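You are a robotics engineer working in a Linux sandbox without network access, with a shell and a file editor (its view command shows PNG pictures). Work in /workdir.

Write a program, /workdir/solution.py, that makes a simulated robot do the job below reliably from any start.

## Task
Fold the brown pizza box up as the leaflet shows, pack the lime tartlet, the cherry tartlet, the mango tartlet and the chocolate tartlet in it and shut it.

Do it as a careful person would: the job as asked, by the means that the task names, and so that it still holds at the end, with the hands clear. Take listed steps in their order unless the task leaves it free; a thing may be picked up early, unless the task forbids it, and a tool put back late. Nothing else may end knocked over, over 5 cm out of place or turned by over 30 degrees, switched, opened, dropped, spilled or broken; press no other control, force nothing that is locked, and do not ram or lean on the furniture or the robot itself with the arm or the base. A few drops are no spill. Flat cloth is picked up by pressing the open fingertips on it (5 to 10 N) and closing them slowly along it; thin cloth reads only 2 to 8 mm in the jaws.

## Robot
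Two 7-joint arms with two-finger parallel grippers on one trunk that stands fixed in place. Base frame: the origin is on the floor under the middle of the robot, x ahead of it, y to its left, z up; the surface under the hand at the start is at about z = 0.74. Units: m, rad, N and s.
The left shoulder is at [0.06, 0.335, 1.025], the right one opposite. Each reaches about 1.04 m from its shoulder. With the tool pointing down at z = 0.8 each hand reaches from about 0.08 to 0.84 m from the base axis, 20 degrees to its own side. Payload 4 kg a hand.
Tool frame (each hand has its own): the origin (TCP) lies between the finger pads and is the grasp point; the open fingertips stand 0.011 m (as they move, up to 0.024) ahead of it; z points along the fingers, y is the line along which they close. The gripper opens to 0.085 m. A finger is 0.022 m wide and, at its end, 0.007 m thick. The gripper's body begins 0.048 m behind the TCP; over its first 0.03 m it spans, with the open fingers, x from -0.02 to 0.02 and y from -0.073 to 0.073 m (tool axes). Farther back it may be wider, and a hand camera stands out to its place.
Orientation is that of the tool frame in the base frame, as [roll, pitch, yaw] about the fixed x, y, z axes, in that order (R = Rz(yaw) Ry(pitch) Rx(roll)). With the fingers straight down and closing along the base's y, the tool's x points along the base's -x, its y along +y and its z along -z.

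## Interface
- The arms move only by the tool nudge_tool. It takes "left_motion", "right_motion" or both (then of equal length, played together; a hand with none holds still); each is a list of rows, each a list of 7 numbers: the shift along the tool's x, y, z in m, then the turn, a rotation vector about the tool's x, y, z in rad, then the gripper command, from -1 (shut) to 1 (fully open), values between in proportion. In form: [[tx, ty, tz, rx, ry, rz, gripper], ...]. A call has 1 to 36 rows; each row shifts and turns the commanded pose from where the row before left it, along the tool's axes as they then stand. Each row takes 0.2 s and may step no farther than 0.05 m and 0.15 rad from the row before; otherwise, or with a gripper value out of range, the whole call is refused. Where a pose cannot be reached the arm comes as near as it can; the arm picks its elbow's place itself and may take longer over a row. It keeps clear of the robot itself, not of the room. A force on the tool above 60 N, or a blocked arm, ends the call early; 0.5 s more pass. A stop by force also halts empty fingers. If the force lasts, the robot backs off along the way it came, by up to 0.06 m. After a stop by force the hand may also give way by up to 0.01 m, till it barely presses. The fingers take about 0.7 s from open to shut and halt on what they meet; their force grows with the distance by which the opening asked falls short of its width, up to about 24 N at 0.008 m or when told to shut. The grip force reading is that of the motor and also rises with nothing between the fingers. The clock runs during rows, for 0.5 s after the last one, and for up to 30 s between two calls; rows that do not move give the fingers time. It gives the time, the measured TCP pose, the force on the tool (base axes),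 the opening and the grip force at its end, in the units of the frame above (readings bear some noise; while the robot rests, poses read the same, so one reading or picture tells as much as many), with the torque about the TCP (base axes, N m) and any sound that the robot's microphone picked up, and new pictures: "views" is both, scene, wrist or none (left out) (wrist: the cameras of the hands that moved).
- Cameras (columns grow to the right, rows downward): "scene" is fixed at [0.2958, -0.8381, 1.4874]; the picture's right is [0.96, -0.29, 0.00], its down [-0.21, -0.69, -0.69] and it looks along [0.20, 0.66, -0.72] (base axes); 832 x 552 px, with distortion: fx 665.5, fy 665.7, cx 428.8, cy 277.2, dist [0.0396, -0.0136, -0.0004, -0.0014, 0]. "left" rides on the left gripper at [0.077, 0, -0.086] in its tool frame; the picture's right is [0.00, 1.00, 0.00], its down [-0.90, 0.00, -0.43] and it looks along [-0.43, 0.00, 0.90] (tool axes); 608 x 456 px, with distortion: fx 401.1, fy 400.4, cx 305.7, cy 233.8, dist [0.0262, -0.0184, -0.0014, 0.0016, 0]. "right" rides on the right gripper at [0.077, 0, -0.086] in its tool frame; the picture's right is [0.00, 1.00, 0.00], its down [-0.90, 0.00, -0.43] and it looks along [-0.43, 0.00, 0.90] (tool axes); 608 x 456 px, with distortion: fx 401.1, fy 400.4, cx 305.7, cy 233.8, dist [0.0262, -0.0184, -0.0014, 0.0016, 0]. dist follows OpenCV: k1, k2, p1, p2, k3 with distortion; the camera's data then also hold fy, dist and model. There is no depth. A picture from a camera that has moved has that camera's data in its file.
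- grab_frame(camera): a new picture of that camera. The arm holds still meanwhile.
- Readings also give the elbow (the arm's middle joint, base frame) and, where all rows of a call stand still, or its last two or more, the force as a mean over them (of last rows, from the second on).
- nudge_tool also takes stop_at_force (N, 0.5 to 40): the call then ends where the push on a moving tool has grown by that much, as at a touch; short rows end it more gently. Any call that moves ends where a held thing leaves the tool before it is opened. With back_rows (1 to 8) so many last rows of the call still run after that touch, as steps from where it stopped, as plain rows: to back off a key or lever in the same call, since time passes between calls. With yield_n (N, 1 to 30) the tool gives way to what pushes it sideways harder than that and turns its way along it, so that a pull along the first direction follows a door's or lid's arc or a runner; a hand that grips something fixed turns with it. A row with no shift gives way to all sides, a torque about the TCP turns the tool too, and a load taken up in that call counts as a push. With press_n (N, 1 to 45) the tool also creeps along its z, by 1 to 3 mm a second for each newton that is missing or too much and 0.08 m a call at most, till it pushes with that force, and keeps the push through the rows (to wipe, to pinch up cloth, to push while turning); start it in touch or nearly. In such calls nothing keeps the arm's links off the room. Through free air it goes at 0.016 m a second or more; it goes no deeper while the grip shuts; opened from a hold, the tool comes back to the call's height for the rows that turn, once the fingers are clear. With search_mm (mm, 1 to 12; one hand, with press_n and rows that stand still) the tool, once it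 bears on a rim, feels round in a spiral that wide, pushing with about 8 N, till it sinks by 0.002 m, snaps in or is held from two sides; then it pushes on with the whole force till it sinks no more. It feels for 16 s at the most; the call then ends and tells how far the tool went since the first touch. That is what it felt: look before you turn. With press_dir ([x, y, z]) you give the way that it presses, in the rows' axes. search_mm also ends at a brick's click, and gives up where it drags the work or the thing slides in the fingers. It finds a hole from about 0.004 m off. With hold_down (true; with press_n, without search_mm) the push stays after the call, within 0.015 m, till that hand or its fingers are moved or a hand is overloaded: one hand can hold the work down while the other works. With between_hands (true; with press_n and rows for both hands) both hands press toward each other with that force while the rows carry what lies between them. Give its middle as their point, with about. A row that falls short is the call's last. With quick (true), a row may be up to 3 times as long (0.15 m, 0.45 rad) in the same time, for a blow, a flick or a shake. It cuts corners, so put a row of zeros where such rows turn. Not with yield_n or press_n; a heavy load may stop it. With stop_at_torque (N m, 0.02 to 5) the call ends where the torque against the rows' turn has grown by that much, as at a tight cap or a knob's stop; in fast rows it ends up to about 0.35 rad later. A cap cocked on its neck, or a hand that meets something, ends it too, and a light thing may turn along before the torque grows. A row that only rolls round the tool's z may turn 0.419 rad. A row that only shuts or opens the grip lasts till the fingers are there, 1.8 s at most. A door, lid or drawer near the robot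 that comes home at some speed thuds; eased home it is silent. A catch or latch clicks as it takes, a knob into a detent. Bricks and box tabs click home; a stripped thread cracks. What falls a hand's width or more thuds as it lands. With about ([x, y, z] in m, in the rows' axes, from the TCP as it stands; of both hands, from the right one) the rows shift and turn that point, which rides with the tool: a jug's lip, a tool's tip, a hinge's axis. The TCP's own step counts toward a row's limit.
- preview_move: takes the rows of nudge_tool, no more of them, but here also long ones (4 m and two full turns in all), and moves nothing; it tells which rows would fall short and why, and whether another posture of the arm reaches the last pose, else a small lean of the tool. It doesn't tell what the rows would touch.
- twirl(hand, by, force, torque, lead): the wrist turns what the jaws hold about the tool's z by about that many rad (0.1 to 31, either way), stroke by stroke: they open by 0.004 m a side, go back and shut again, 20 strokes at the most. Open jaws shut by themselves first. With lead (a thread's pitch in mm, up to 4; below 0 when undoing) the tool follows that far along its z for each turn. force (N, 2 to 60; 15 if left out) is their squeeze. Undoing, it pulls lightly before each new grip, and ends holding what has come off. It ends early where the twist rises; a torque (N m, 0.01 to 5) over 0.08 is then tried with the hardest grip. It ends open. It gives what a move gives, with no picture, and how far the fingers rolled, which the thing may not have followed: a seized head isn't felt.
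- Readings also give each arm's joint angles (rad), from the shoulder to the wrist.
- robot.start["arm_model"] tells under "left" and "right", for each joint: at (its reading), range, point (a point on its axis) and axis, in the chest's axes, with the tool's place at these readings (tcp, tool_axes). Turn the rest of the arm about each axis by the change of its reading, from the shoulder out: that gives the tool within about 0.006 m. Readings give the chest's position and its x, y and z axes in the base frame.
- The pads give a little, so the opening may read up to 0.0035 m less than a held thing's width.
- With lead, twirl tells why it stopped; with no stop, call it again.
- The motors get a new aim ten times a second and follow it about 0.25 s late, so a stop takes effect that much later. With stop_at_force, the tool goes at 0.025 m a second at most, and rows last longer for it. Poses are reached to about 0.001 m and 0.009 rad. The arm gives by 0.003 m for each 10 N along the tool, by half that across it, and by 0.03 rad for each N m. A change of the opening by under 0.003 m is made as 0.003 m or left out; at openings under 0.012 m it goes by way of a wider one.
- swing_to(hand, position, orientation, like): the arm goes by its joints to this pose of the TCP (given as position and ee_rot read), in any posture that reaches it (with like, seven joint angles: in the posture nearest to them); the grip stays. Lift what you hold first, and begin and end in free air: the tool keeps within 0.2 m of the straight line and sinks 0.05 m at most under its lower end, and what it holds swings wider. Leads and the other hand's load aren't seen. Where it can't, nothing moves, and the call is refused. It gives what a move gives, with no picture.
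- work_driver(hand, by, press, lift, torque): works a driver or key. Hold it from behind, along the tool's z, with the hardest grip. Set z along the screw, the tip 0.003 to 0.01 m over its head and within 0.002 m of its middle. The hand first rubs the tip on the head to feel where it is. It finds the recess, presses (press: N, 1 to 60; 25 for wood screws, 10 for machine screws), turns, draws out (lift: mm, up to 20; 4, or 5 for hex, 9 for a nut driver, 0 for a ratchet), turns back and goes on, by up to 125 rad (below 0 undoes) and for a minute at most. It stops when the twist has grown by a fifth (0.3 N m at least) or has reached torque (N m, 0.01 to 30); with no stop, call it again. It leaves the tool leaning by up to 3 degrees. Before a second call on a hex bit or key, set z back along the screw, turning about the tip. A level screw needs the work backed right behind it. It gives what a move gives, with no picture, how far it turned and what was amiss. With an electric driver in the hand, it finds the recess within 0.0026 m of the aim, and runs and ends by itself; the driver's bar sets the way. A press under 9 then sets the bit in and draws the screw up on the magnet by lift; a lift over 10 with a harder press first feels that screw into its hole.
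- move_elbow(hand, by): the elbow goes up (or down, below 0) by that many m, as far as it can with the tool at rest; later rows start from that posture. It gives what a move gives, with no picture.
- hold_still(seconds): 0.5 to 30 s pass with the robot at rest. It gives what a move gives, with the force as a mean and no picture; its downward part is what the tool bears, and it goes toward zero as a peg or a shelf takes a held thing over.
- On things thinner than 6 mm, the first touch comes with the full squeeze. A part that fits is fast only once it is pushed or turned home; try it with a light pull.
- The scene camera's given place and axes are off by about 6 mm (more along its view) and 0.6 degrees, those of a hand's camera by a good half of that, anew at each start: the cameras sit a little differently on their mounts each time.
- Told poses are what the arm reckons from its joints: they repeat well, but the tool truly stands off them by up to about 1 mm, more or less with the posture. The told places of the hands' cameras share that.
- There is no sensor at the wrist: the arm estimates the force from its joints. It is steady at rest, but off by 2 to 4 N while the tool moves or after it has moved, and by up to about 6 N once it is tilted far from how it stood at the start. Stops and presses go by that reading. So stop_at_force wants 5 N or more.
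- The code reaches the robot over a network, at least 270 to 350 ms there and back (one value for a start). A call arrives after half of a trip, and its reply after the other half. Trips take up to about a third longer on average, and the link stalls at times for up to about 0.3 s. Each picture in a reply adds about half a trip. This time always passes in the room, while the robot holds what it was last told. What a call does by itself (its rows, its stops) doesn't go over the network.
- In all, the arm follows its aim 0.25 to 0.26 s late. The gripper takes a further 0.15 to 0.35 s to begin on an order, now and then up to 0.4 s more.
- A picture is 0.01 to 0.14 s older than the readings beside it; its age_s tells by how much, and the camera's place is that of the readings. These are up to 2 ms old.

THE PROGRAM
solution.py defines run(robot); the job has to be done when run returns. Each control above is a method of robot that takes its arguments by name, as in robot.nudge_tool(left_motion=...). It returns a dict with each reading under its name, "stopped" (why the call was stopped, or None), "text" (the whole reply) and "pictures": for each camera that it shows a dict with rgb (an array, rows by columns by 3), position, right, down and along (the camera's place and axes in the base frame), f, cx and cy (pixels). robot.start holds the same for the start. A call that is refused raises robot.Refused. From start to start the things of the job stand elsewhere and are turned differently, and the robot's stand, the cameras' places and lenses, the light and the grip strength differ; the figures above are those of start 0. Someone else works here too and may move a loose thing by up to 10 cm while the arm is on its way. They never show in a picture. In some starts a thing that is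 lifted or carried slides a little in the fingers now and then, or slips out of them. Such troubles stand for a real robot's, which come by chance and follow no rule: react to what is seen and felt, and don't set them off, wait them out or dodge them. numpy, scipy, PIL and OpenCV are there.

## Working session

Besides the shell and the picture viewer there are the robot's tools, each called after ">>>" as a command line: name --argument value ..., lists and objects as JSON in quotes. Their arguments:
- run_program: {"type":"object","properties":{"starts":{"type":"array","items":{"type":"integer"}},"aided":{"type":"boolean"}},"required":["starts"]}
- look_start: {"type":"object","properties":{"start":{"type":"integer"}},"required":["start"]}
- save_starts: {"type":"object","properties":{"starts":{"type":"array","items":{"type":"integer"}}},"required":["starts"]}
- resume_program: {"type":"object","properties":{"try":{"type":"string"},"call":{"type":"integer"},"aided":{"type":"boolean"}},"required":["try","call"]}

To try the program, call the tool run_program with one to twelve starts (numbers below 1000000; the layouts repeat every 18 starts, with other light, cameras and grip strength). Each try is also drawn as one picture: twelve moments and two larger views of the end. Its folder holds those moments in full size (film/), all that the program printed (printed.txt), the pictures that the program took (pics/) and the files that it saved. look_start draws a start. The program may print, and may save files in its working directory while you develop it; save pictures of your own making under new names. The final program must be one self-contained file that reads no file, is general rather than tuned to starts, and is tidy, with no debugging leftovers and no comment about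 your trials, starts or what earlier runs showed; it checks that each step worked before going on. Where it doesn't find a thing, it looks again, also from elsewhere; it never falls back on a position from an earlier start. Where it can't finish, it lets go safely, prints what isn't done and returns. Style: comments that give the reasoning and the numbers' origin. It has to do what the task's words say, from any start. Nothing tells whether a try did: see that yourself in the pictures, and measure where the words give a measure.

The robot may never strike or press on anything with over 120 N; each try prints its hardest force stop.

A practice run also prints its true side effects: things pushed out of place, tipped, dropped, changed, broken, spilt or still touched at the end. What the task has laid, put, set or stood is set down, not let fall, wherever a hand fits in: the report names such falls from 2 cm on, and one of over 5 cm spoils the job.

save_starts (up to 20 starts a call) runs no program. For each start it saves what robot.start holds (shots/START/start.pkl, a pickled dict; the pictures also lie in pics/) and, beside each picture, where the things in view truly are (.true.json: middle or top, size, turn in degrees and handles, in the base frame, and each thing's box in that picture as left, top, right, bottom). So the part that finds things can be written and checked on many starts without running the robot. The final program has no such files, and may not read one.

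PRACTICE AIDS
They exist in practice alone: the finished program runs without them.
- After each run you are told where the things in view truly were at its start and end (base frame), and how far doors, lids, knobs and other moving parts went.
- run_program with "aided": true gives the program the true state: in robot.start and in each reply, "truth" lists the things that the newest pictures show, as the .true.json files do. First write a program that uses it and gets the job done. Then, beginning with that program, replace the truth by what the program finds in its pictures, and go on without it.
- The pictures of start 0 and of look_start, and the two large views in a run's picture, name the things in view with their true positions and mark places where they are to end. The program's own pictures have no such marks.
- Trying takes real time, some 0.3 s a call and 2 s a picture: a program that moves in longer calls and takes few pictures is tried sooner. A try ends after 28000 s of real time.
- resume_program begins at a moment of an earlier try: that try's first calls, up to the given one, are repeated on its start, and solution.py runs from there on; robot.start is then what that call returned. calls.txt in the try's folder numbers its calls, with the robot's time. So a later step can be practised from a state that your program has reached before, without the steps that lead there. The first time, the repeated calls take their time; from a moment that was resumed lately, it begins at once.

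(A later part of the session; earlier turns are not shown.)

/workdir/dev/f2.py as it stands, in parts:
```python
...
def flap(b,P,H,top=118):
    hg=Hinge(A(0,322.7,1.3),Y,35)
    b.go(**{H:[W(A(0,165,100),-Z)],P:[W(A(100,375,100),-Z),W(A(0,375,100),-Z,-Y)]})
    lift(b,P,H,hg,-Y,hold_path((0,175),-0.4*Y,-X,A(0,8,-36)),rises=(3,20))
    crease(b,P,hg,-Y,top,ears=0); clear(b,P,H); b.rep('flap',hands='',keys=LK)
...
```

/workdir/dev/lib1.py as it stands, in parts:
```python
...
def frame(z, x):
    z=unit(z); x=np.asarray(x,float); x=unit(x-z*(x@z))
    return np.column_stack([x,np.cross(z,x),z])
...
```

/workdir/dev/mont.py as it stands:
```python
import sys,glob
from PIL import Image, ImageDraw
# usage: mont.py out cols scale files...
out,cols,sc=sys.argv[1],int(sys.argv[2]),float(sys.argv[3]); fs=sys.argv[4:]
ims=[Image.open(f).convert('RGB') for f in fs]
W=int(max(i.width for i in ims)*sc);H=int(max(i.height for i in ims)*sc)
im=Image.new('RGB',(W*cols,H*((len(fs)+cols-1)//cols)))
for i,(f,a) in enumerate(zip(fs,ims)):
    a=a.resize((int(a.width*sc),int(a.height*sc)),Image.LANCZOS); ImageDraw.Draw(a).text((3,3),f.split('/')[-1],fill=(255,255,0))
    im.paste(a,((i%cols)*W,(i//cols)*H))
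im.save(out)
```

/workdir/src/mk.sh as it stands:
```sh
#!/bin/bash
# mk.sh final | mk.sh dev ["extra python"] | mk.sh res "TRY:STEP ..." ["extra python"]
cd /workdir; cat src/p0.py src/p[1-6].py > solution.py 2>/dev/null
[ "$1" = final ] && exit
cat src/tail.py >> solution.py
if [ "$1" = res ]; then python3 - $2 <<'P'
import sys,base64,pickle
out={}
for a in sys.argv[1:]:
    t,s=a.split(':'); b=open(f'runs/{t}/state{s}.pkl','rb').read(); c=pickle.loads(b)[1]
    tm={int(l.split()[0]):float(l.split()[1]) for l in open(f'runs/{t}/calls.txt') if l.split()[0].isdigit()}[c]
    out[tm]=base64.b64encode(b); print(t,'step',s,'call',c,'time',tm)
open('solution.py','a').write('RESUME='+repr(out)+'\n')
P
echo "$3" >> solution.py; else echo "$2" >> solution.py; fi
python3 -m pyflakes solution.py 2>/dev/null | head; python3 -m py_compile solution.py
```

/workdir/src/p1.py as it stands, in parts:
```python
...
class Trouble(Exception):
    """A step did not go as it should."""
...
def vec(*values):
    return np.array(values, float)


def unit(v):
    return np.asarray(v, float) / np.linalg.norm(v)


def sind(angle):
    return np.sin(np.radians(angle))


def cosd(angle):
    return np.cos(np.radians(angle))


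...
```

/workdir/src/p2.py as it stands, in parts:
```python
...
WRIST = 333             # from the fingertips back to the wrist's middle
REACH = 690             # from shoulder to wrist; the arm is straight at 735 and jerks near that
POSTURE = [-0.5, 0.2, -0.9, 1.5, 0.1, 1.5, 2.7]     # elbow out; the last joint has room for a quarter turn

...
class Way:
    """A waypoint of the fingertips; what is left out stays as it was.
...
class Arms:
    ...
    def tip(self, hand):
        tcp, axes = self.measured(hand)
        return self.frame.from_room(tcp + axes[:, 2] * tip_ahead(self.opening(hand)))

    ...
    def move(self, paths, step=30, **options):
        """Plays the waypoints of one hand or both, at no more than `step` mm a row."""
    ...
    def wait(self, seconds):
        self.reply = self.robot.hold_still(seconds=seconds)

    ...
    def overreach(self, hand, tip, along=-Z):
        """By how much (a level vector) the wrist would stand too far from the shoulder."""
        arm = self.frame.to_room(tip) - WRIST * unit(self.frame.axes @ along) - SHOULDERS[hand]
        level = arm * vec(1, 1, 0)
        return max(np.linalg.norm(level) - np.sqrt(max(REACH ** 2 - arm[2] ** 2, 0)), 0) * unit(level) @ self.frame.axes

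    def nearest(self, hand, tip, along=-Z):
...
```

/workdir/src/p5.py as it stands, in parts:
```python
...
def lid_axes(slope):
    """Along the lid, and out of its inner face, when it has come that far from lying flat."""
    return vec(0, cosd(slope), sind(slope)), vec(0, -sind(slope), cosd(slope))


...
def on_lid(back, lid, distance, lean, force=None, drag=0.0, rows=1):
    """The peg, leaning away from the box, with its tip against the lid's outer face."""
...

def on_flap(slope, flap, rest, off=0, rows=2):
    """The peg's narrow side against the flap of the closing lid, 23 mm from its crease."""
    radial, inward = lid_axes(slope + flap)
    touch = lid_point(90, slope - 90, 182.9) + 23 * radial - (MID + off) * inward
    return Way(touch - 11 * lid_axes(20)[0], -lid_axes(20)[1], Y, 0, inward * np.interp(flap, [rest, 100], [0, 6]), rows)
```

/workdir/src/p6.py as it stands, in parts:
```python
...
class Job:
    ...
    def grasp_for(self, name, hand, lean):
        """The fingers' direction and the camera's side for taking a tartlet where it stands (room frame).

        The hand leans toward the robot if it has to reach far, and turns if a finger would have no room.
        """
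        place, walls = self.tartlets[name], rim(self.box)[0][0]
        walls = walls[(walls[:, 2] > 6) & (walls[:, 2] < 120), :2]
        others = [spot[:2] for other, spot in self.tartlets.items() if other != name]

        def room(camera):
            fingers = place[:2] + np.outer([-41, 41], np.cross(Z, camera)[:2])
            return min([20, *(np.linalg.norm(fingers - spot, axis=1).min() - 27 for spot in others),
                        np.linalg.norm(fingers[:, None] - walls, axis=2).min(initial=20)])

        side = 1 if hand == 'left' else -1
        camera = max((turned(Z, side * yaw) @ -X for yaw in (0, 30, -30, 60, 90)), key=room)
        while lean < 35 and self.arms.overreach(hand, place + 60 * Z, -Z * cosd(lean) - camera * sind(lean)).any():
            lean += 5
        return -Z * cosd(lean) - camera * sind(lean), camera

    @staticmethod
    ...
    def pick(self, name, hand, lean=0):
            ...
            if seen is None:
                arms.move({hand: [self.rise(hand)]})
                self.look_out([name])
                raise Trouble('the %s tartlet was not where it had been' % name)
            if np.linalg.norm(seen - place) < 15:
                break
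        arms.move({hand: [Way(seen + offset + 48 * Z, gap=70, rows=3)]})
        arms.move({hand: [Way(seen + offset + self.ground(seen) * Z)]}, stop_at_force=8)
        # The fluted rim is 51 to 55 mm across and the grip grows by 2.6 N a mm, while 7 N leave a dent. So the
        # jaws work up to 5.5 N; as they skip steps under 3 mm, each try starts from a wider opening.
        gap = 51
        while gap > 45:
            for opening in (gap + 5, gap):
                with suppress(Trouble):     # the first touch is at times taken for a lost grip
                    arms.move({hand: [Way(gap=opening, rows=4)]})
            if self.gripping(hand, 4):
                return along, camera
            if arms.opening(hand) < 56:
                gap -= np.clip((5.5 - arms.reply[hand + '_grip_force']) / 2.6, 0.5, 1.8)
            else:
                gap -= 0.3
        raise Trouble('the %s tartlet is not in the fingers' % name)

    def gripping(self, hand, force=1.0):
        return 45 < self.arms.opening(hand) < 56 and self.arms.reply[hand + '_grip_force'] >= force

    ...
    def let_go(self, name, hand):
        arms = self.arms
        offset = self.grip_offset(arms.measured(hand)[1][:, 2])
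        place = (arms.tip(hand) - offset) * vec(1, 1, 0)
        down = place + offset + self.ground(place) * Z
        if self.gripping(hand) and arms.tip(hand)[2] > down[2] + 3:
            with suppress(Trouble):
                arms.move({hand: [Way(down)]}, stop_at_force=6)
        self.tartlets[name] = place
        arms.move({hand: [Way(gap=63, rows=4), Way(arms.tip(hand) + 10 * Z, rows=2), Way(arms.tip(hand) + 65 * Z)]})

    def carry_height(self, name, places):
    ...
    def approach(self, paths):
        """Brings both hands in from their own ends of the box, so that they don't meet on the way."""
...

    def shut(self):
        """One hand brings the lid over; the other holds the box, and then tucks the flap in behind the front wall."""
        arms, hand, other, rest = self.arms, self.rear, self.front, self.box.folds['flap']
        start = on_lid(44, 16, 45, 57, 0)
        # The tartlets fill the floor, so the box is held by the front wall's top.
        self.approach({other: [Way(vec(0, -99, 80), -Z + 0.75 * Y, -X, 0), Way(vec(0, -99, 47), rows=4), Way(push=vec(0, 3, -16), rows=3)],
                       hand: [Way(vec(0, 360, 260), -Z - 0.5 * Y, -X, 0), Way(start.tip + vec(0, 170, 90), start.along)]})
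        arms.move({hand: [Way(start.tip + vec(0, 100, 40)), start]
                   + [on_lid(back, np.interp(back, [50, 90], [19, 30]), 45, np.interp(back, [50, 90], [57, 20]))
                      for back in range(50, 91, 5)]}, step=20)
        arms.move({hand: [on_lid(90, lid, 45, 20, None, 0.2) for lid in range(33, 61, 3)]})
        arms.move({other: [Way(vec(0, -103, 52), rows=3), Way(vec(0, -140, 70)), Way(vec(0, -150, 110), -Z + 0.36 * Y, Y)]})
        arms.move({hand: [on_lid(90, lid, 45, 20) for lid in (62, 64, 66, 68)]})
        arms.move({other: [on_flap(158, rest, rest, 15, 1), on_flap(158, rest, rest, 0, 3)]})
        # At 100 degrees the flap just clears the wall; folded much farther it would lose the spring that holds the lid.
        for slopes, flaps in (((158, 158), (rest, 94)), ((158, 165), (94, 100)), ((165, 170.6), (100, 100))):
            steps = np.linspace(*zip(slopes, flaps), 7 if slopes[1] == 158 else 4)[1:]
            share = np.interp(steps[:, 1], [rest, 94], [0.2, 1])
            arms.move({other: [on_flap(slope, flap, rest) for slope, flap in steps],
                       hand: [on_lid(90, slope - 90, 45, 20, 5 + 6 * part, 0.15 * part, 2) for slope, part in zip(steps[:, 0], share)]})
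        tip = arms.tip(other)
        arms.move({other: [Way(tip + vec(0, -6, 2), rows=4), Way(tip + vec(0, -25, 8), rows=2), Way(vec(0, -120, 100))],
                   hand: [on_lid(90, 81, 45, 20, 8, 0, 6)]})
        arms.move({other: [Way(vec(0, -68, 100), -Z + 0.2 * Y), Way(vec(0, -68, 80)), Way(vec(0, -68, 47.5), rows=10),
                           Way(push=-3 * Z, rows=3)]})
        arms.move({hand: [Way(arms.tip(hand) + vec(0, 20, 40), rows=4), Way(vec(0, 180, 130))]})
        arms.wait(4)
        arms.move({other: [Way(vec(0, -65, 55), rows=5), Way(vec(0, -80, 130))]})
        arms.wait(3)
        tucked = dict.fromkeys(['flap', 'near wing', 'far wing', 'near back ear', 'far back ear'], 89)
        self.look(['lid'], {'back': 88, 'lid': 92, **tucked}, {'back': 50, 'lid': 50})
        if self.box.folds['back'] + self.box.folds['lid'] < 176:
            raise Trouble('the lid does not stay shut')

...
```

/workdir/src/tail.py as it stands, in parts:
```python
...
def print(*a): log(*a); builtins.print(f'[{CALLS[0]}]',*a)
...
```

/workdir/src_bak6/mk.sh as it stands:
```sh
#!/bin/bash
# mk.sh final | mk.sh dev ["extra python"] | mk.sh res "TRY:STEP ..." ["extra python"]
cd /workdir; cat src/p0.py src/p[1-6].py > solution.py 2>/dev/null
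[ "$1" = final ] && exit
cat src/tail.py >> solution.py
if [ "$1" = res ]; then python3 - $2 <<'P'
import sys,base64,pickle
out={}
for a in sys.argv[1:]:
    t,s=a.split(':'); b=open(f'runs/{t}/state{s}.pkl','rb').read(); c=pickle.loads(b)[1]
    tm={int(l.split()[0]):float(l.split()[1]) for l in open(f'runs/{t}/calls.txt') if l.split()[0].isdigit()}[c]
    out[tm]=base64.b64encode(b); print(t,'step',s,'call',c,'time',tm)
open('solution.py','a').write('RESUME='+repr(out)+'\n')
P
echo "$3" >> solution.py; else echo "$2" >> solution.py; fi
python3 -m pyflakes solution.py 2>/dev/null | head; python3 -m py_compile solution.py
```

```bash
cd /workdir; cp -r src src_bak7; python3 - <<'E'
import re
def sub(f,a,b):
    s=open(f).read(); assert s.count(a)==1,(f,a,s.count(a)); open(f,'w').write(s.replace(a,b))
sub('src/p2.py','''REACH = 690             # from shoulder to wrist; the arm is straight at 735 and jerks near that
''','''REACH = vec(255, 690)   # from shoulder to wrist; the elbow stops at 230, and the arm is straight at 735
''')
sub('src/p2.py','''        """By how much (a level vector) the wrist would stand too far from the shoulder."""
''','''        """By how much (a level vector) the wrist would stand too far from the shoulder, or too near."""
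''')
sub('src/p2.py','''        level = arm * vec(1, 1, 0)
        return max(np.linalg.norm(level) - np.sqrt(max(REACH ** 2 - arm[2] ** 2, 0)), 0) * unit(level) @ self.frame.axes
''','''        level, limits = np.hypot(*arm[:2]), np.sqrt(np.maximum(REACH ** 2 - arm[2] ** 2, 0))
        return (level - np.clip(level, *limits)) * unit(arm * vec(1, 1, 0)) @ self.frame.axes
''')
sub('src/p6.py','''        while lean < 35 and self.arms.overreach(hand, place + 60 * Z, -Z * cosd(lean) - camera * sind(lean)).any():
            lean += 5
        return -Z * cosd(lean) - camera * sind(lean), camera
''','''        leaning = [-Z * cosd(angle) - camera * sind(angle)
                   for angle in sorted(range(-15, 36, 5), key=lambda angle: abs(angle - lean))]
        return min(leaning, key=lambda along: sum(np.linalg.norm(self.arms.overreach(hand, place + height * Z, along))
                                                  for height in (5, 65))), camera
''')
sub('src/p6.py','''        The hand leans toward the robot if it has to reach far, and turns if a finger would have no room.
''','''        The hand leans by `lean` toward the robot, or as its reach demands, and turns if a finger would have no room.
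''')
s=open('src/p6.py').read()
a=s.index("        # The fluted rim is 51 to 55 mm across"); b=s.index("        raise Trouble('the %s tartlet is not in the fingers'")
s=s[:a]+'''        # The fluted rim is 51 to 53 mm across and the grip grows by 2.6 N a mm, while 7 N leave a dent.
        # The jaws chatter on the soft pastry if they creep up to it, so each try is one clean step.
        for gap in (50, 48.5, 47):
            with suppress(Trouble):         # the first touch is at times taken for a lost grip
                arms.move({hand: [Way(gap=60, rows=4), Way(gap=gap, rows=4)]})
            arms.wait(0.8)
            if self.gripping(hand, 1.5):
                return along, camera
        self.let_go(name, hand)
'''+s[b:]
a=s.index("    def shut(self):"); b=s.index("        tucked = dict.fromkeys(")
s=s[:a]+'''    def shut(self):
        """One hand brings the lid over; the other backs the box, and is then a shoehorn for the flap."""
        arms, hand, other = self.arms, self.rear, self.front
        start = on_lid(44, 16, 45, 57, 0)
        # The tartlets fill the floor, so the box isn't held down but backed by its front wall.
        self.approach({other: [at_front(-112, 90, 45), at_front(-112, 36, 45), at_front(-97.9, 36, 45, Y, 4)],
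                       hand: [Way(vec(0, 360, 260), -Z - 0.5 * Y, -X, 0), Way(start.tip + vec(0, 170, 90), start.along)]})
        arms.move({hand: [Way(start.tip + vec(0, 100, 40)), start]
                   + [on_lid(back, np.interp(back, [50, 90], [19, 30]), 45, np.interp(back, [50, 90], [57, 20]))
                      for back in range(50, 91, 5)]}, step=20)
        # Sliding forward on the lid keeps the back wall upright and gains the leverage for the flap.
        arms.move({hand: [on_lid(90, lid, np.interp(lid, [39, 69], [45, 80]), np.interp(lid, [39, 69], [20, 40]), None, 0.3)
                          for lid in (*range(33, 70, 3), 71)]})
        # The flap's edge now hangs 25 mm above the wall and 12 mm outside it. The peg folds it in and stands on the
        # wall with its side 4 mm inside, so that the edge can only slide down into the box.
        arms.move({other: [at_front(-104, 38, 45, rows=2), at_front(-114, 56, 8), at_front(-84, 48, 8, 4 * Y, 10),
                           at_front(-84, 46, 8, vec(0, 4, -8), 4)]})
        down = [on_lid(90, lid, 80, 40, force, 0.2, 2) for lid, force in ((73, 6), (76, 9), (79, 10), (82, 10), (85, 8))]
        arms.move({hand: down + [Way(rows=2)]})
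        if arms.tip(hand)[2] > down[-1].tip[2] + 5:
            raise Trouble('the flap does not go in')
        # The lid is pressed home at its front edge, where the peg's height tells its slope exactly.
        arms.move({other: [at_front(-88, 50, 8, rows=3), at_front(-96, 62, 15), at_front(-90, 90, 25), at_front(-55, 90, 25),
                           at_front(-55, 72, 25), at_front(-55, 54, 25, -2 * Z, 8), Way(rows=2)]})
        arms.move({hand: [Way(arms.tip(hand) + vec(0, 20, 30), rows=4), Way(vec(0, 180, 130))]})
        arms.wait(4)        # for the creases to set
        arms.move({other: [at_front(-55, 62, 25, rows=5), at_front(-70, 130, 25)]})
        arms.wait(3)        # for a lid that doesn't hold to show it
'''+s[b:]
open('src/p6.py','w').write(s)
s=open('src/p5.py').read()
a=s.index("def on_flap(")
s=s[:a]+'''def at_front(y, z, lean, push=None, rows=1):
    """The peg, leaning out over the front wall, with its corner that faces the box at (y, z)."""
    side, up = lid_axes(lean)
    return Way(vec(0, y, z) - 11 * side, -up, Y, 0, push, rows)
'''
open('src/p5.py','w').write(s)
sub('src/p6.py','''        arms.move({hand: [Way(gap=63, rows=4), Way(arms.tip(hand) + 10 * Z, rows=2), Way(arms.tip(hand) + 65 * Z)]})
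''','''        with suppress(Trouble):
            arms.move({hand: [Way(gap=63, rows=4)]})
        arms.move({hand: [Way(gap=63), Way(arms.tip(hand) + 10 * Z, rows=2), Way(arms.tip(hand) + 65 * Z)]})
''')
E
src/mk.sh dev "trace('shut'); TRIES=2"
```

```text
(no output)
```

>>> run_program --starts '[11,1,3,0]' --aided true

```text
start 11: the program ran to its end; ended at 809 s after 284 calls; force stops 0; side effects: none; picture: runs/071_start11/film.png
truly, at the start (base frame, m): brown pizza box middle [0.594, 0.064, 0.741], turned 168.0 degrees; lime tartlet middle [0.614, 0.391, 0.755], turned 145.0 degrees; brown pizza box inside top [0.594, 0.062, 0.743], turned 168.0 degrees; cherry tartlet middle [0.48, -0.336, 0.755], turned 38.0 degrees; mango tartlet middle [0.799, 0.408, 0.755], turned -168.0 degrees; chocolate tartlet middle [0.679, -0.344, 0.755], turned -90.0 degrees; brown pizza box right front ear middle [0.509, 0.205, 0.741], turned to -0.0 degrees (shut 90.0, open 0.0); brown pizza box lid middle [0.546, -0.162, 0.741], turned to 0.0 degrees (shut 90.0, open 0.0); brown pizza box lid flap middle [0.524, -0.269, 0.741], turned to 0.0 degrees (shut 90.0, open 0.0); brown pizza box right lid wing middle [0.444, -0.144, 0.741], turned to 0.0 degrees (shut 90.0, open 0.0); brown pizza box wall top middle [0.624, 0.204, 0.741], turned to 0.0 degrees (shut 90.0, open 0.0); brown pizza box front wall middle [0.619, 0.179, 0.741], turned to -0.0 degrees (shut 90.0, open 0.0); brown pizza box inner wall middle [0.629, 0.228, 0.741], turned to 0.0 degrees (shut 90.0, open 0.0); brown pizza box right side middle [0.484, 0.087, 0.741], turned to 0.0 degrees (shut 90.0, open 0.0); brown pizza box left lid wing middle [0.647, -0.187, 0.741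], turned to 0.0 degrees (shut 90.0, open 0.0); brown pizza box back wall middle [0.57, -0.052, 0.741], turned to -0.0 degrees (shut 90.0, open 0.0)
truly, at the end (base frame, m): brown pizza box middle [0.549, 0.073, 0.741], turned 179.0 degrees; brown pizza box inside top [0.549, 0.071, 0.743], turned 179.0 degrees; brown pizza box wall top middle [0.55, 0.166, 0.785], turned to 81.6 degrees (shut 90.0, open 0.0); brown pizza box front wall middle [0.55, 0.169, 0.763], turned to 89.4 degrees (shut 90.0, open 0.0); brown pizza box inner wall middle [0.55, 0.162, 0.764], turned to 97.3 degrees (shut 90.0, open 0.0); brown pizza box lid flap middle [0.55, 0.158, 0.765], turned to 87.8 degrees (shut 90.0, open 0.0); brown pizza box lid middle [0.549, 0.067, 0.783], turned to 92.1 degrees (shut 90.0, open 0.0); brown pizza box left lid wing middle [0.635, 0.068, 0.766], turned to 93.7 degrees (shut 90.0, open 0.0); brown pizza box right lid wing middle [0.463, 0.07, 0.766], turned to 93.7 degrees (shut 90.0, open 0.0); brown pizza box left side middle [0.641, 0.072, 0.763], turned to 89.2 degrees (shut 90.0, open 0.0); brown pizza box right side middle [0.457, 0.073, 0.763], turned to 89.2 degrees (shut 90.0, open 0.0); brown pizza box back wall middle [0.548, -0.025, 0.763], turned to 88.7 degrees (shut 90.0, open 0.0); brown pizza box right back ear middle [0.48, -0.02, 0.763], turned to 89.4 degrees (shut 90.0, open 0.0); box leaflet middle [0.886, 0.054, 0.873], turned -90.0 degrees
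truly, parts that move: brown pizza box right front ear turns from 90 (shut) to 0 (open) degrees: -0 at the start, -27.9 to 143.9 on the way, 89.5 at the end; brown pizza box lid turns from 90 (shut) to 0 (open) degrees: 0 at the start, -0.4 to 92.1 on the way, 92.1 at the end; brown pizza box lid flap turns from 90 (shut) to 0 (open) degrees: 0 at the start, 0 to 115 on the way, 87.8 at the end; brown pizza box right lid wing turns from 90 (shut) to 0 (open) degrees: 0 at the start, 0 to 157.1 on the way, 93.7 at the end; brown pizza box wall top turns from 90 (shut) to 0 (open) degrees: 0 at the start, 0 to 82.5 on the way, 81.6 at the end; brown pizza box front wall turns from 90 (shut) to 0 (open) degrees: -0 at the start, -0.1 to 91.6 on the way, 89.4 at the end; brown pizza box inner wall turns from 90 (shut) to 0 (open) degrees: 0 at the start, 0 to 115.9 on the way, 97.3 at the end; brown pizza box right side turns from 90 (shut) to 0 (open) degrees: 0 at the start, 0 to 146.5 on the way, 89.2 at the end
[171]   trouble: the mango tartlet was not where it had been
[233]   trouble: the lid does not stay shut
[284] finished

start 1: the program ran to its end; ended at 703 s after 227 calls; force stops 0; side effects: none; picture: runs/071_start1/film.png
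truly, at the start (base frame, m): brown pizza box middle [0.507, -0.097, 0.741], turned 6.0 degrees; lime tartlet middle [0.431, 0.328, 0.755], turned 153.0 degrees; brown pizza box inside top [0.507, -0.095, 0.743], turned 6.0 degrees; cherry tartlet middle [0.34, -0.35, 0.755], turned 63.0 degrees; mango tartlet middle [0.617, 0.35, 0.755], turned -73.0 degrees; chocolate tartlet middle [0.653, -0.421, 0.755], turned 80.0 degrees; brown pizza box front wall middle [0.52, -0.215, 0.741], turned to -0.0 degrees (shut 90.0, open 0.0); brown pizza box wall top middle [0.522, -0.239, 0.741], turned to 0.0 degrees (shut 90.0, open 0.0); brown pizza box inner wall middle [0.525, -0.264, 0.741], turned to 0.0 degrees (shut 90.0, open 0.0); brown pizza box left front ear middle [0.407, -0.228, 0.741], turned to -0.0 degrees (shut 90.0, open 0.0); brown pizza box right front ear middle [0.632, -0.205, 0.741], turned to -0.0 degrees (shut 90.0, open 0.0); brown pizza box left side middle [0.395, -0.109, 0.741], turned to 0.0 degrees (shut 90.0, open 0.0); brown pizza box right side middle [0.62, -0.085, 0.741], turned to 0.0 degrees (shut 90.0, open 0.0); brown pizza box lid middle [0.483, 0.133, 0.741], turned to 0.0 degrees (shut 90.0, open 0.0); brown pizza box left lid wing middle [0.38, 0.125, 0.741], turned to 0.0 degrees (shut 90.0, open 0.0); brown pizza box lid flap middle [0.472, 0.241, 0.741], turned to 0.0 degrees (shut 90.0, open 0.0)
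truly, at the end (base frame, m): brown pizza box inside top [0.498, -0.094, 0.743], turned 1.0 degrees; brown pizza box wall top middle [0.499, -0.19, 0.785], turned to 81.2 degrees (shut 90.0, open 0.0); brown pizza box lid flap middle [0.499, -0.182, 0.766], turned to 88.8 degrees (shut 90.0, open 0.0); brown pizza box front wall middle [0.5, -0.193, 0.763], turned to 89.4 degrees (shut 90.0, open 0.0); brown pizza box inner wall middle [0.499, -0.186, 0.764], turned to 97.8 degrees (shut 90.0, open 0.0); brown pizza box lid middle [0.498, -0.091, 0.784], turned to 91.2 degrees (shut 90.0, open 0.0); brown pizza box left lid wing middle [0.412, -0.095, 0.767], turned to 94.3 degrees (shut 90.0, open 0.0); brown pizza box right lid wing middle [0.583, -0.092, 0.767], turned to 93.7 degrees (shut 90.0, open 0.0); brown pizza box left side middle [0.406, -0.098, 0.763], turned to 89.1 degrees (shut 90.0, open 0.0); brown pizza box right side middle [0.589, -0.094, 0.763], turned to 89.1 degrees (shut 90.0, open 0.0); brown pizza box back wall middle [0.496, 0.001, 0.763], turned to 89.3 degrees (shut 90.0, open 0.0); box leaflet middle [0.819, -0.1, 0.873], turned -81.0 degrees
truly, parts that move: brown pizza box front wall turns from 90 (shut) to 0 (open) degrees: -0 at the start, -0 to 92 on the way, 89.4 at the end; brown pizza box wall top turns from 90 (shut) to 0 (open) degrees: 0 at the start, 0 to 81.9 on the way, 81.2 at the end; brown pizza box inner wall turns from 90 (shut) to 0 (open) degrees: 0 at the start, 0 to 117.6 on the way, 97.8 at the end; brown pizza box left front ear turns from 90 (shut) to 0 (open) degrees: -0 at the start, -27.3 to 144.2 on the way, 89.5 at the end; brown pizza box right front ear turns from 90 (shut) to 0 (open) degrees: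 -0 at the start, -27.9 to 144.2 on the way, 89.5 at the end; brown pizza box left side turns from 90 (shut) to 0 (open) degrees: 0 at the start, 0 to 145.8 on the way, 89.1 at the end; brown pizza box right side turns from 90 (shut) to 0 (open) degrees: 0 at the start, 0 to 146.4 on the way, 89.1 at the end; brown pizza box lid turns from 90 (shut) to 0 (open) degrees: 0 at the start, -0.9 to 91.2 on the way, 91.2 at the end
[227] finished

start 3: the program ran to its end; ended at 800 s after 255 calls; force stops 0; side effects: none; picture: runs/071_start3/film.png
truly, at the start (base frame, m): brown pizza box middle [0.575, -0.197, 0.741], turned -5.0 degrees; lime tartlet middle [0.761, 0.269, 0.755], turned -99.0 degrees; brown pizza box inside top [0.575, -0.195, 0.743], turned -5.0 degrees; cherry tartlet middle [0.64, -0.5, 0.755], turned -70.0 degrees; mango tartlet middle [0.596, 0.292, 0.755], turned 106.0 degrees; chocolate tartlet middle [0.786, -0.383, 0.755], turned -86.0 degrees; brown pizza box lid flap middle [0.607, 0.142, 0.741], turned to 0.0 degrees (shut 90.0, open 0.0); brown pizza box left lid wing middle [0.493, 0.046, 0.741], turned to 0.0 degrees (shut 90.0, open 0.0); brown pizza box lid middle [0.596, 0.034, 0.741], turned to 0.0 degrees (shut 90.0, open 0.0); brown pizza box right lid wing middle [0.7, 0.027, 0.741], turned to 0.0 degrees (shut 90.0, open 0.0); brown pizza box left back ear middle [0.473, -0.069, 0.741], turned to 0.0 degrees (shut 90.0, open 0.0); brown pizza box left front ear middle [0.451, -0.306, 0.741], turned to -0.0 degrees (shut 90.0, open 0.0); brown pizza box back wall middle [0.586, -0.079, 0.741], turned to -0.0 degrees (shut 90.0, open 0.0); brown pizza box left side middle [0.462, -0.186, 0.741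], turned to 0.0 degrees (shut 90.0, open 0.0); brown pizza box front wall middle [0.563, -0.314, 0.741], turned to -0.0 degrees (shut 90.0, open 0.0); brown pizza box wall top middle [0.561, -0.339, 0.741], turned to 0.0 degrees (shut 90.0, open 0.0)
truly, at the end (base frame, m): brown pizza box inside top [0.576, -0.105, 0.743], turned 0.0 degrees; brown pizza box wall top middle [0.576, -0.2, 0.785], turned to 82.8 degrees (shut 90.0, open 0.0); brown pizza box front wall middle [0.576, -0.203, 0.763], turned to 89.4 degrees (shut 90.0, open 0.0); brown pizza box inner wall middle [0.576, -0.196, 0.764], turned to 96.2 degrees (shut 90.0, open 0.0); brown pizza box lid flap middle [0.576, -0.193, 0.765], turned to 88.7 degrees (shut 90.0, open 0.0); brown pizza box lid middle [0.576, -0.101, 0.783], turned to 91.4 degrees (shut 90.0, open 0.0); brown pizza box left lid wing middle [0.49, -0.104, 0.767], turned to 94.0 degrees (shut 90.0, open 0.0); brown pizza box right lid wing middle [0.663, -0.104, 0.766], turned to 90.1 degrees (shut 90.0, open 0.0); brown pizza box left side middle [0.484, -0.106, 0.763], turned to 89.1 degrees (shut 90.0, open 0.0); brown pizza box right side middle [0.668, -0.107, 0.763], turned to 89.1 degrees (shut 90.0, open 0.0); brown pizza box back wall middle [0.576, -0.01, 0.763], turned to 89.4 degrees (shut 90.0, open 0.0); box leaflet middle [0.829, -0.07, 0.873], turned -98.0 degrees
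truly, parts that move: brown pizza box lid flap turns from 90 (shut) to 0 (open) degrees: 0 at the start, 0 to 115.1 on the way, 88.7 at the end; brown pizza box left lid wing turns from 90 (shut) to 0 (open) degrees: 0 at the start, 0 to 157.4 on the way, 94 at the end; brown pizza box lid turns from 90 (shut) to 0 (open) degrees: 0 at the start, -0.8 to 91.4 on the way, 91.4 at the end; brown pizza box right lid wing turns from 90 (shut) to 0 (open) degrees: 0 at the start, 0 to 159 on the way, 90.1 at the end; brown pizza box left back ear turns from 90 (shut) to 0 (open) degrees: 0 at the start, -27.9 to 146.1 on the way, 89.5 at the end; brown pizza box left front ear turns from 90 (shut) to 0 (open) degrees: -0 at the start, -27.9 to 147.2 on the way, 89.5 at the end; brown pizza box back wall turns from 90 (shut) to 0 (open) degrees: -0 at the start, -0.2 to 90.6 on the way, 89.4 at the end; brown pizza box left side turns from 90 (shut) to 0 (open) degrees: 0 at the start, 0 to 146.3 on the way, 89.1 at the end
[255] finished

start 0: the program ran to its end; ended at 812 s after 289 calls; force stops 0; side effects: none; picture: runs/071_start0/film.png
truly, at the start (base frame, m): brown pizza box middle [0.473, -0.071, 0.741], turned 163.0 degrees; lime tartlet middle [0.546, 0.23, 0.755], turned 13.0 degrees; brown pizza box inside top [0.473, -0.073, 0.743], turned 163.0 degrees; cherry tartlet middle [0.511, -0.523, 0.755], turned -168.0 degrees; mango tartlet middle [0.749, 0.186, 0.755], turned -150.0 degrees; chocolate tartlet middle [0.661, -0.372, 0.755], turned 172.0 degrees; brown pizza box inner wall middle [0.521, 0.089, 0.741], turned to 0.0 degrees (shut 90.0, open 0.0); brown pizza box wall top middle [0.514, 0.066, 0.741], turned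 to 0.0 degrees (shut 90.0, open 0.0); brown pizza box front wall middle [0.507, 0.042, 0.741], turned to -0.0 degrees (shut 90.0, open 0.0); brown pizza box right front ear middle [0.399, 0.076, 0.741], turned to 0.0 degrees (shut 90.0, open 0.0); brown pizza box left front ear middle [0.616, 0.012, 0.741], turned to -0.0 degrees (shut 90.0, open 0.0); brown pizza box lid middle [0.407, -0.293, 0.741], turned to 0.0 degrees (shut 90.0, open 0.0); brown pizza box left lid wing middle [0.505, -0.325, 0.741], turned to 0.0 degrees (shut 90.0, open 0.0); brown pizza box right side middle [0.365, -0.039, 0.741], turned to 0.0 degrees (shut 90.0, open 0.0); brown pizza box lid flap middle [0.376, -0.397, 0.741], turned to 0.0 degrees (shut 90.0, open 0.0); brown pizza box back wall middle [0.439, -0.185, 0.741], turned to -0.0 degrees (shut 90.0, open 0.0)
truly, at the end (base frame, m): brown pizza box middle [0.502, 0.07, 0.741], turned 179.0 degrees; brown pizza box inside top [0.502, 0.068, 0.743], turned 179.0 degrees; brown pizza box wall top middle [0.504, 0.163, 0.785], turned to 84.7 degrees (shut 90.0, open 0.0); brown pizza box front wall middle [0.504, 0.167, 0.763], turned to 89.3 degrees (shut 90.0, open 0.0); brown pizza box inner wall middle [0.504, 0.16, 0.764], turned to 94.3 degrees (shut 90.0, open 0.0); brown pizza box lid flap middle [0.504, 0.156, 0.765], turned to 87.8 degrees (shut 90.0, open 0.0); brown pizza box lid middle [0.502, 0.064, 0.783], turned to 92.1 degrees (shut 90.0, open 0.0); brown pizza box left lid wing middle [0.588, 0.065, 0.767], turned to 93.0 degrees (shut 90.0, open 0.0); brown pizza box right lid wing middle [0.416, 0.068, 0.767], turned to 93.8 degrees (shut 90.0, open 0.0); brown pizza box left side middle [0.594, 0.068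, 0.763], turned to 89.1 degrees (shut 90.0, open 0.0); brown pizza box right side middle [0.41, 0.072, 0.763], turned to 89.1 degrees (shut 90.0, open 0.0); brown pizza box back wall middle [0.5, -0.027, 0.763], turned to 88.7 degrees (shut 90.0, open 0.0)
truly, parts that move: brown pizza box inner wall turns from 90 (shut) to 0 (open) degrees: 0 at the start, 0 to 111.2 on the way, 94.3 at the end; brown pizza box wall top turns from 90 (shut) to 0 (open) degrees: 0 at the start, 0 to 86 on the way, 84.7 at the end; brown pizza box front wall turns from 90 (shut) to 0 (open) degrees: -0 at the start, -0.1 to 91.4 on the way, 89.3 at the end; brown pizza box right front ear turns from 90 (shut) to 0 (open) degrees: 0 at the start, -27.9 to 145.5 on the way, 89.6 at the end; brown pizza box left front ear turns from 90 (shut) to 0 (open) degrees: -0 at the start, -28.6 to 144.6 on the way, 89.5 at the end; brown pizza box lid turns from 90 (shut) to 0 (open) degrees: 0 at the start, -0.3 to 92.1 on the way, 92.1 at the end; brown pizza box left lid wing turns from 90 (shut) to 0 (open) degrees: 0 at the start, 0 to 156.2 on the way, 93 at the end; brown pizza box right side turns from 90 (shut) to 0 (open) degrees: 0 at the start, 0 to 146.4 on the way, 89.1 at the end
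[238]   trouble: the lid does not stay shut
[289]   trouble: the lid does not stay shut
[289] FAILED 13 shut the lid
```

```bash
cd /workdir; awk '/STEP 13/{p=1} p' runs/071_start0/log.txt | cut -c1-215 | sed -E 's/ (fw|iw|lbe|rbe|llw|rlw|wt|ls|rs)=[0-9.]+//g; s/shut<attempt//' | sed -n '2,75p' | awk 'NR<8 || NR>24'; grep -h "refine\|LOOK" runs/071_start{11,1,3,0}/log.txt | grep "lid" | cut -c1-200
```

```text
[190] 667s approach<shut:985 l[  -0.5 -119.6  102.2] F[ 1.8  0.3 -0.7] r[ -0.7 360.7 279.6] F[ 0.3 -1.1  1.6]
[191] 670s approach<shut:986 l[   0.1 -105.5   27.9] F[2.1 2.1 0. ] r[ -0.1 325.7 152.8] F[-1.1  0.1  1.6]
[192] 673s :1219 l[   0.5 -105.4   27.8] F[2.  1.1 0.3] r[  0.2 155.5  63.2] F[-0.6 -0.2  2.4]
[193]   PEEK L1219.0 bw=47.2 l=15.3 lf=67.7 [-1.1 -0.6]
[194] 674s :1219 l[   0.5 -105.4   27.8] F[1.9 0.9 0.3] r[  0.  136.7  74.9] F[-0.6 -1.3  2.4]
[195]   PEEK L1219.2 bw=58.7 l=15.3 lf=67.7 [-1.1 -0.6]
[196] 676s :1219 l[   0.6 -105.4   27.9] F[1.9 1.  0.2] r[  0.1 121.2  80.8] F[-0.9 -1.6  3.2]
[214] 695s :1227 l[   0.4 -125.1   54.4] F[ 1.3 -0.3 -0.8] r[-0.1 15.4 74.3] F[-1.1 -0.8  1.1]
[215]   PEEK L1227.0 bw=90.5 l=71.0 lf=67.6 [-1.1 -0.6]
[216] 699s :1227 l[ -0.2 -93.6  46.1] F[  1.4   6.9 -11.3] r[-0.1 16.2 75.6] F[-0.7 -2.6 -0.7]
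[217]   PEEK L1227.2 bw=90.4 l=70.3 lf=93.1 [-1.1 -0.6]
[218] 701s :1230 l[ -0.2 -93.2  46.1] F[  1.2   6.4 -11.3] r[-0.1 13.5 65.5] F[-1.6 -3.4 -2.3]
[219]   PEEK L1230.0 bw=90.6 l=77.1 lf=102.8 [-1.1 -0.6]
[220] 703s :1230 l[ -0.1 -93.5  46.1] F[  0.9   7.5 -11.9] r[-0.4 12.2 58.4] F[-0.4 -3.2 -5.3]
[221]   PEEK L1230.2 bw=90.6 l=82.1 lf=105.4 [-1.1 -0.6]
[222] 705s :1230 l[ -0.1 -93.6  46. ] F[  1.    7.6 -11.8] r[-0.2 12.  57.7] F[ 0.4 -4.4 -8.4]
[223]   PEEK L1230.4 bw=90.4 l=82.5 lf=105.4 [-1.1 -0.6]
[224] 708s :1234 l[   0.3 -107.4   59.2] F[0.4 1.  0. ] r[-0.6 11.2 52.6] F[-1.3 -0.8 -0.2]
[225]   PEEK L1234.0 bw=90.0 l=87.5 lf=91.9 [-1.1 -0.6]
[226] 710s :1234 l[  0.5 -65.4  84.9] F[ 2.2  2.2 -1.2] r[-0.8 11.6 51.6] F[-0.5 -0.5  0.1]
[227]   PEEK L1234.2 bw=89.9 l=88.0 lf=91.6 [-1.1 -0.6]
[228] 713s :1234 l[  0.2 -65.1  48.6] F[ 1.4  0.4 -2.1] r[-0.8 11.5 51.3] F[-0.6 -0.7  1.4]
[229]   PEEK L1234.4 bw=90.0 l=90.8 lf=89.4 [-1.1 -0.6]
[230] 715s :1234 l[  0.2 -65.   48.6] F[ 1.3  0.3 -1.6] r[-0.7 11.5 51.3] F[-0.6 -0.8  1.4]
[231]   PEEK L1234.6 bw=89.9 l=90.8 lf=89.4 [-1.1 -0.6]
[232] 719s :1236 l[  0.2 -65.   48.5] F[ 1.8  0.3 -1.3] r[  0.8 178.9 130.1] F[-0.8 -0.8  2.6]
[233]   PEEK L1236.0 bw=89.8 l=90.9 lf=89.3 [-1.1 -0.6]
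[234] 724s :1237 l[  0.2 -65.   48.5] F[ 1.6  0.2 -1.3] r[  0.7 178.9 130. ] F[-0.8 -0.9  2.6]
[235] 727s :1238 l[  1.1 -79.7 125.7] F[ 1.2  0.7 -0.3] r[  0.7 178.8 129.9] F[-0.7 -0.9  2.6]
[236]   PEEK L1238.0 bw=89.8 l=91.0 lf=89.2 [-1.1 -0.6]
[237] 731s :1239 l[  1.2 -79.6 125.3] F[ 1.2  0.8 -0.4] r[  0.7 178.9 130. ] F[-0.7 -0.9  2.6]
[238] 736s shoot<shoot_box:683 l[ 506.7 -203.5  239.6] F[ 0.4  0.8 -0.2] r[499.5 132.5 320.4] F[ 0.  -0.3  1.1]
[238]   refine 0.91 [502.6  72.3  -1.2] {'lid': np.float64(84.6)}
[238]   LOOK box[502.6  72.3  -1.2] lid=84.6/91.0 bias-0.6 | bw=89.8 l=91.0 lf=89.2
[238]   trouble: the lid does not stay shut
[239] 738s withdraw<attempt:230 l[   1.3 -130.7  239.6] F[0.3 0.9 0. ] r[  1.1 205.3 320.4] F[ 0.1 -0.4  1.2]
[240] 740s shoot<shoot_box:683 l[ 503.7 -133.9  230.1] F[-0.5  0.9 -0.4] r[496.7 189.3 230. ] F[-0.8  0.8  0.3]
[240]   refine 0.98 [502.7  71.3  -1. ] {'back': np.float64(0.0), 'lid': np.float64(84.6)}
[240]   LOOK box[502.7  71.3  -1. ] back=0.0/89.8 lid=84.6/91.0 bias-0.6 | bw=89.8 l=91.0 lf=89.2
[241] 745s approach<shut:985 l[  -0.1 -120.1  102.2] F[ 1.1 -0.7 -0.2] r[ -0.1 360.2 279.2] F[ 0.3 -0.4  1.8]
[242] 748s approach<shut:986 l[  -0.4 -105.1   27.8] F[ 0.5  3.8 -1.8] r[ -0.5 325.8 153.3] F[-1.4  0.2  2.1]
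[243] 751s :1219 l[  -0.4 -105.1   27.8] F[ 0.6  3.7 -1.6] r[  0.4 155.8  63.2] F[-0.2 -1.5  2.3]
[244]   PEEK L1219.0 bw=89.5 l=91.2 lf=88.9 
[245] 753s :1219 l[  -0.4 -105.2   27.6] F[ 0.7  3.5 -1.8] r[ -0.4 136.8  75.4] F[-0.5 -0.7  2.3]
[246]   PEEK L1219.2 bw=89.4 l=91.3 lf=88.8 
[247] 755s :1219 l[  -0.3 -105.2   27.6] F[ 1.6  2.1 -1.2] r[ -0.2 121.3  82. ] F[ 0.1 -0.7  2.4]
[248]   PEEK L1219.4 bw=89.4 l=91.3 lf=88.7 
[249] 756s :1219 l[  -0.4 -105.2   27.6] F[ 1.2  1.8 -0.9] r[  0.1 105.4  84.2] F[ 0.6 -0.9  2. ]
[250]   PEEK L1219.6 bw=89.3 l=91.3 lf=88.7 
[251] 758s :1219 l[  -0.4 -105.    27.7] F[ 0.9  1.8 -0.6] r[-0.1 88.7 84. ] F[ 0.1 -0.4  2. ]
[252]   PEEK L1219.8 bw=89.3 l=91.4 lf=88.6 
[253] 760s :1219 l[  -0.3 -104.9   27.7] F[0.9 2.1 0. ] r[-0.1 79.5 81.9] F[-0.5 -1.1  0.6]
[254]   PEEK L1219.10 bw=89.2 l=91.4 lf=88.6 
[255] 762s :1223 l[  -0.4 -104.9   27.7] F[ 0.9  2.1 -0.1] r[-0.4 73.4 78.3] F[-0.2 -1.2  0.7]
[256]   PEEK L1223.0 bw=89.2 l=91.4 lf=88.6 
[257] 764s :1223 l[  -0.4 -104.9   27.7] F[0.9 2.  0. ] r[ 0.2 61.2 80.2] F[-1.2 -1.5  2.1]
[258]   PEEK L1223.3 bw=89.2 l=91.4 lf=88.6 
[136]   refine 0.97 [550.1  74.2  -0.6] {'back': np.float64(42.4), 'lid': np.float64(16.1)}
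[136]   LOOK box[550.1  74.2  -0.6] err[ 2.1 -0.8] yaw-1.0 back=42.4/None lid=16.1/15.3 bias-1.4 | fw=89.4 iw=97.2 lfe=89.5 llw=93.8 ls=88.6 l=15.3 lf=67.2 rfe=89.5 rlw=93.8 wt=81.7
[233]   refine 0.94 [550.4  73.4  -0.4] {'lid': np.float64(84.5)}
[233]   LOOK box[550.4  73.4  -0.4] lid=84.5/91.6 bias-1.4 | bw=89.4 fw=89.4 iw=97.3 llw=93.7 ls=89.1 l=91.6 lf=88.6 rlw=93.7 rs=89.1 wt=81.6
[235]   refine 1.00 [549.9  72.7  -0.6] {'back': np.float64(0.0), 'lid': np.float64(84.5)}
[235]   LOOK box[549.9  72.7  -0.6] back=0.0/89.4 lid=84.5/91.6 bias-1.4 | bw=89.4 fw=89.4 iw=97.3 llw=93.7 ls=89.1 l=91.6 lf=88.6 rlw=93.7 rs=89.1 wt=81.6
[284]   refine 0.95 [550.2  71.6  -0.6] {'lid': np.float64(90.7)}
[284]   LOOK box[550.2  71.6  -0.6] err[ 1.2 -1.4] yaw-1.0 lid=90.7/92.1 bias-1.4 | bw=88.7 fw=89.4 iw=97.3 llw=93.7 ls=89.2 l=92.1 lf=87.8 rbe=89.4 rlw=93.7 rs=89.2 wt=81.6
[135]   refine 0.97 [497.5 -96.7   0.8] {'back': np.float64(42.1), 'lid': np.float64(13.9)}
[135]   LOOK box[497.5 -96.7   0.8] err[-0.5  0.3] yaw1.0 back=42.1/None lid=13.9/13.6 bias0.5 | fw=89.4 iw=97.7 lfe=89.5 llw=94.4 ls=88.6 l=13.6 lf=65.5 rfe=89.5 rlw=93.8 wt=81.3
[227]   refine 0.93 [497.2 -95.5   0.9] {'lid': np.float64(92.0)}
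[227]   LOOK box[497.2 -95.5   0.9] lid=92.0/91.2 bias0.5 | bw=89.3 fw=89.4 iw=97.8 llw=94.3 ls=89.1 l=91.2 lf=88.8 rlw=93.7 rs=89.1 wt=81.2
[165]   refine 0.97 [ 574.4 -107.7   -0.3] {'back': np.float64(47.4), 'lid': np.float64(8.4)}
[165]   LOOK box[ 574.4 -107.7   -0.3] err[-1.6 -0.7] yaw0.0 back=47.4/None lid=8.4/14.2 bias0.3 | fw=89.3 iw=96.0 lbe=84.6 lfe=89.5 llw=94.1 ls=88.7 l=14.2 lf=67.1 rlw=90.2 rs=88.7 wt=83.0
[255]   refine 0.93 [ 574.4 -106.5   -0.1] {'lid': np.float64(92.0)}
[255]   LOOK box[ 574.4 -106.5   -0.1] lid=92.0/91.4 bias0.3 | bw=89.4 fw=89.4 iw=96.2 llw=94.0 ls=89.1 l=91.4 lf=88.7 rlw=90.1 rs=89.1 wt=82.8
[146]   refine 0.98 [503.   73.6  -1. ] {'back': np.float64(42.0), 'lid': np.float64(15.1)}
[146]   LOOK box[503.   73.6  -1. ] err[ 1.  -0.4] yaw-1.0 back=42.0/None lid=15.1/14.2 bias-0.6 | fw=89.3 iw=94.1 lfe=89.5 llw=93.1 ls=88.8 l=14.2 lf=67.7 rfe=89.6 rlw=93.9 wt=84.9
[238]   refine 0.91 [502.6  72.3  -1.2] {'lid': np.float64(84.6)}
[238]   LOOK box[502.6  72.3  -1.2] lid=84.6/91.0 bias-0.6 | bw=89.8 fw=89.3 iw=94.3 llw=93.1 ls=89.1 l=91.0 lf=89.2 rlw=93.9 rs=89.1 wt=84.8
[240]   refine 0.98 [502.7  71.3  -1. ] {'back': np.float64(0.0), 'lid': np.float64(84.6)}
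[240]   LOOK box[502.7  71.3  -1. ] back=0.0/89.8 lid=84.6/91.0 bias-0.6 | bw=89.8 fw=89.3 iw=94.3 llw=93.1 ls=89.1 l=91.0 lf=89.2 rlw=93.9 rs=89.1 wt=84.8
[289]   refine 0.92 [502.8  69.6  -1.2] {'lid': np.float64(84.8)}
[289]   LOOK box[502.8  69.6  -1.2] err[ 0.8 -0.4] yaw-1.0 lid=84.8/92.1 bias-0.6 | bw=88.7 fw=89.3 iw=94.3 llw=93.0 ls=89.1 l=92.1 lf=87.8 rlw=93.8 rs=89.1 wt=84.7
```

View /workdir/runs/071_start3/film.png

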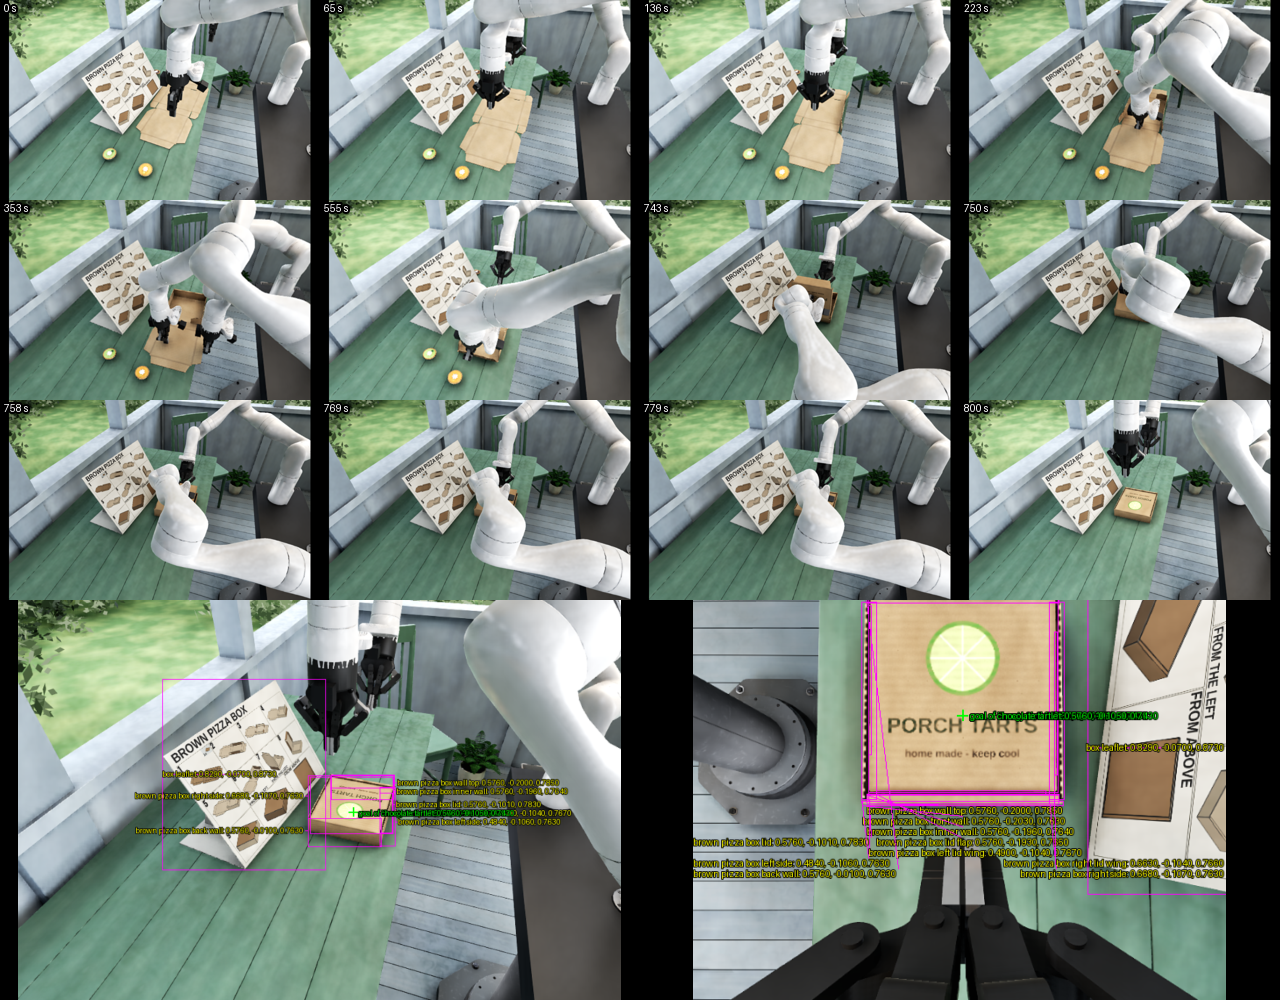

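```bash
cd /workdir; ls dev/*.png /tmp/*leaf* 2>/dev/null | head; python3 - <<'E'
from PIL import Image
im=Image.open('runs/069_start11/film/10_540s.png'); print(im.size)
import glob
for f in sorted(glob.glob('runs/0[0-1]*/pics/*.png'))[:12]: print(f)
E
ls pics | head; ls runs | head -5
```

```text
(640, 400)
runs/002_start11/pics/000_left.png
runs/002_start11/pics/000_right.png
runs/002_start11/pics/000_scene.png
runs/003_start1/pics/000_left.png
runs/003_start1/pics/000_right.png
runs/003_start1/pics/000_scene.png
runs/003_start1/pics/001_left.png
runs/003_start1/pics/001_right.png
runs/003_start1/pics/001_scene.png
runs/003_start1/pics/002_left.png
runs/003_start1/pics/003_left.png
runs/003_start1/pics/004_left.png
002_start11
003_start1
004_start1
005_start1
006_start1
```

```bash
cd /workdir; ls runs/002_start11/pics runs/003_start1/pics runs/004_start1/pics | grep png | tr '\n' ' '; python3 dev/mont.py /tmp/m.png 4 0.4 $(ls runs/003_start1/pics/*.png | tail -12)
```

```text
000_left.png 000_right.png 000_scene.png 000_left.png 000_right.png 000_scene.png 001_left.png 001_right.png 001_scene.png 002_left.png 003_left.png 004_left.png 006_left.png 007_left.png 009_left.png 000_left.png 000_right.png 000_scene.png 001_left.png 001_right.png 002_left.png 003_left.png 005_left.png 006_left.png 008_left.png 009_left.png 011_left.png 011_right.png 011_scene.png 012_left.png 013_left.png 013_right.png 015_left.png 015_right.png 016_left.png 016_right.png 018_left.png 
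```

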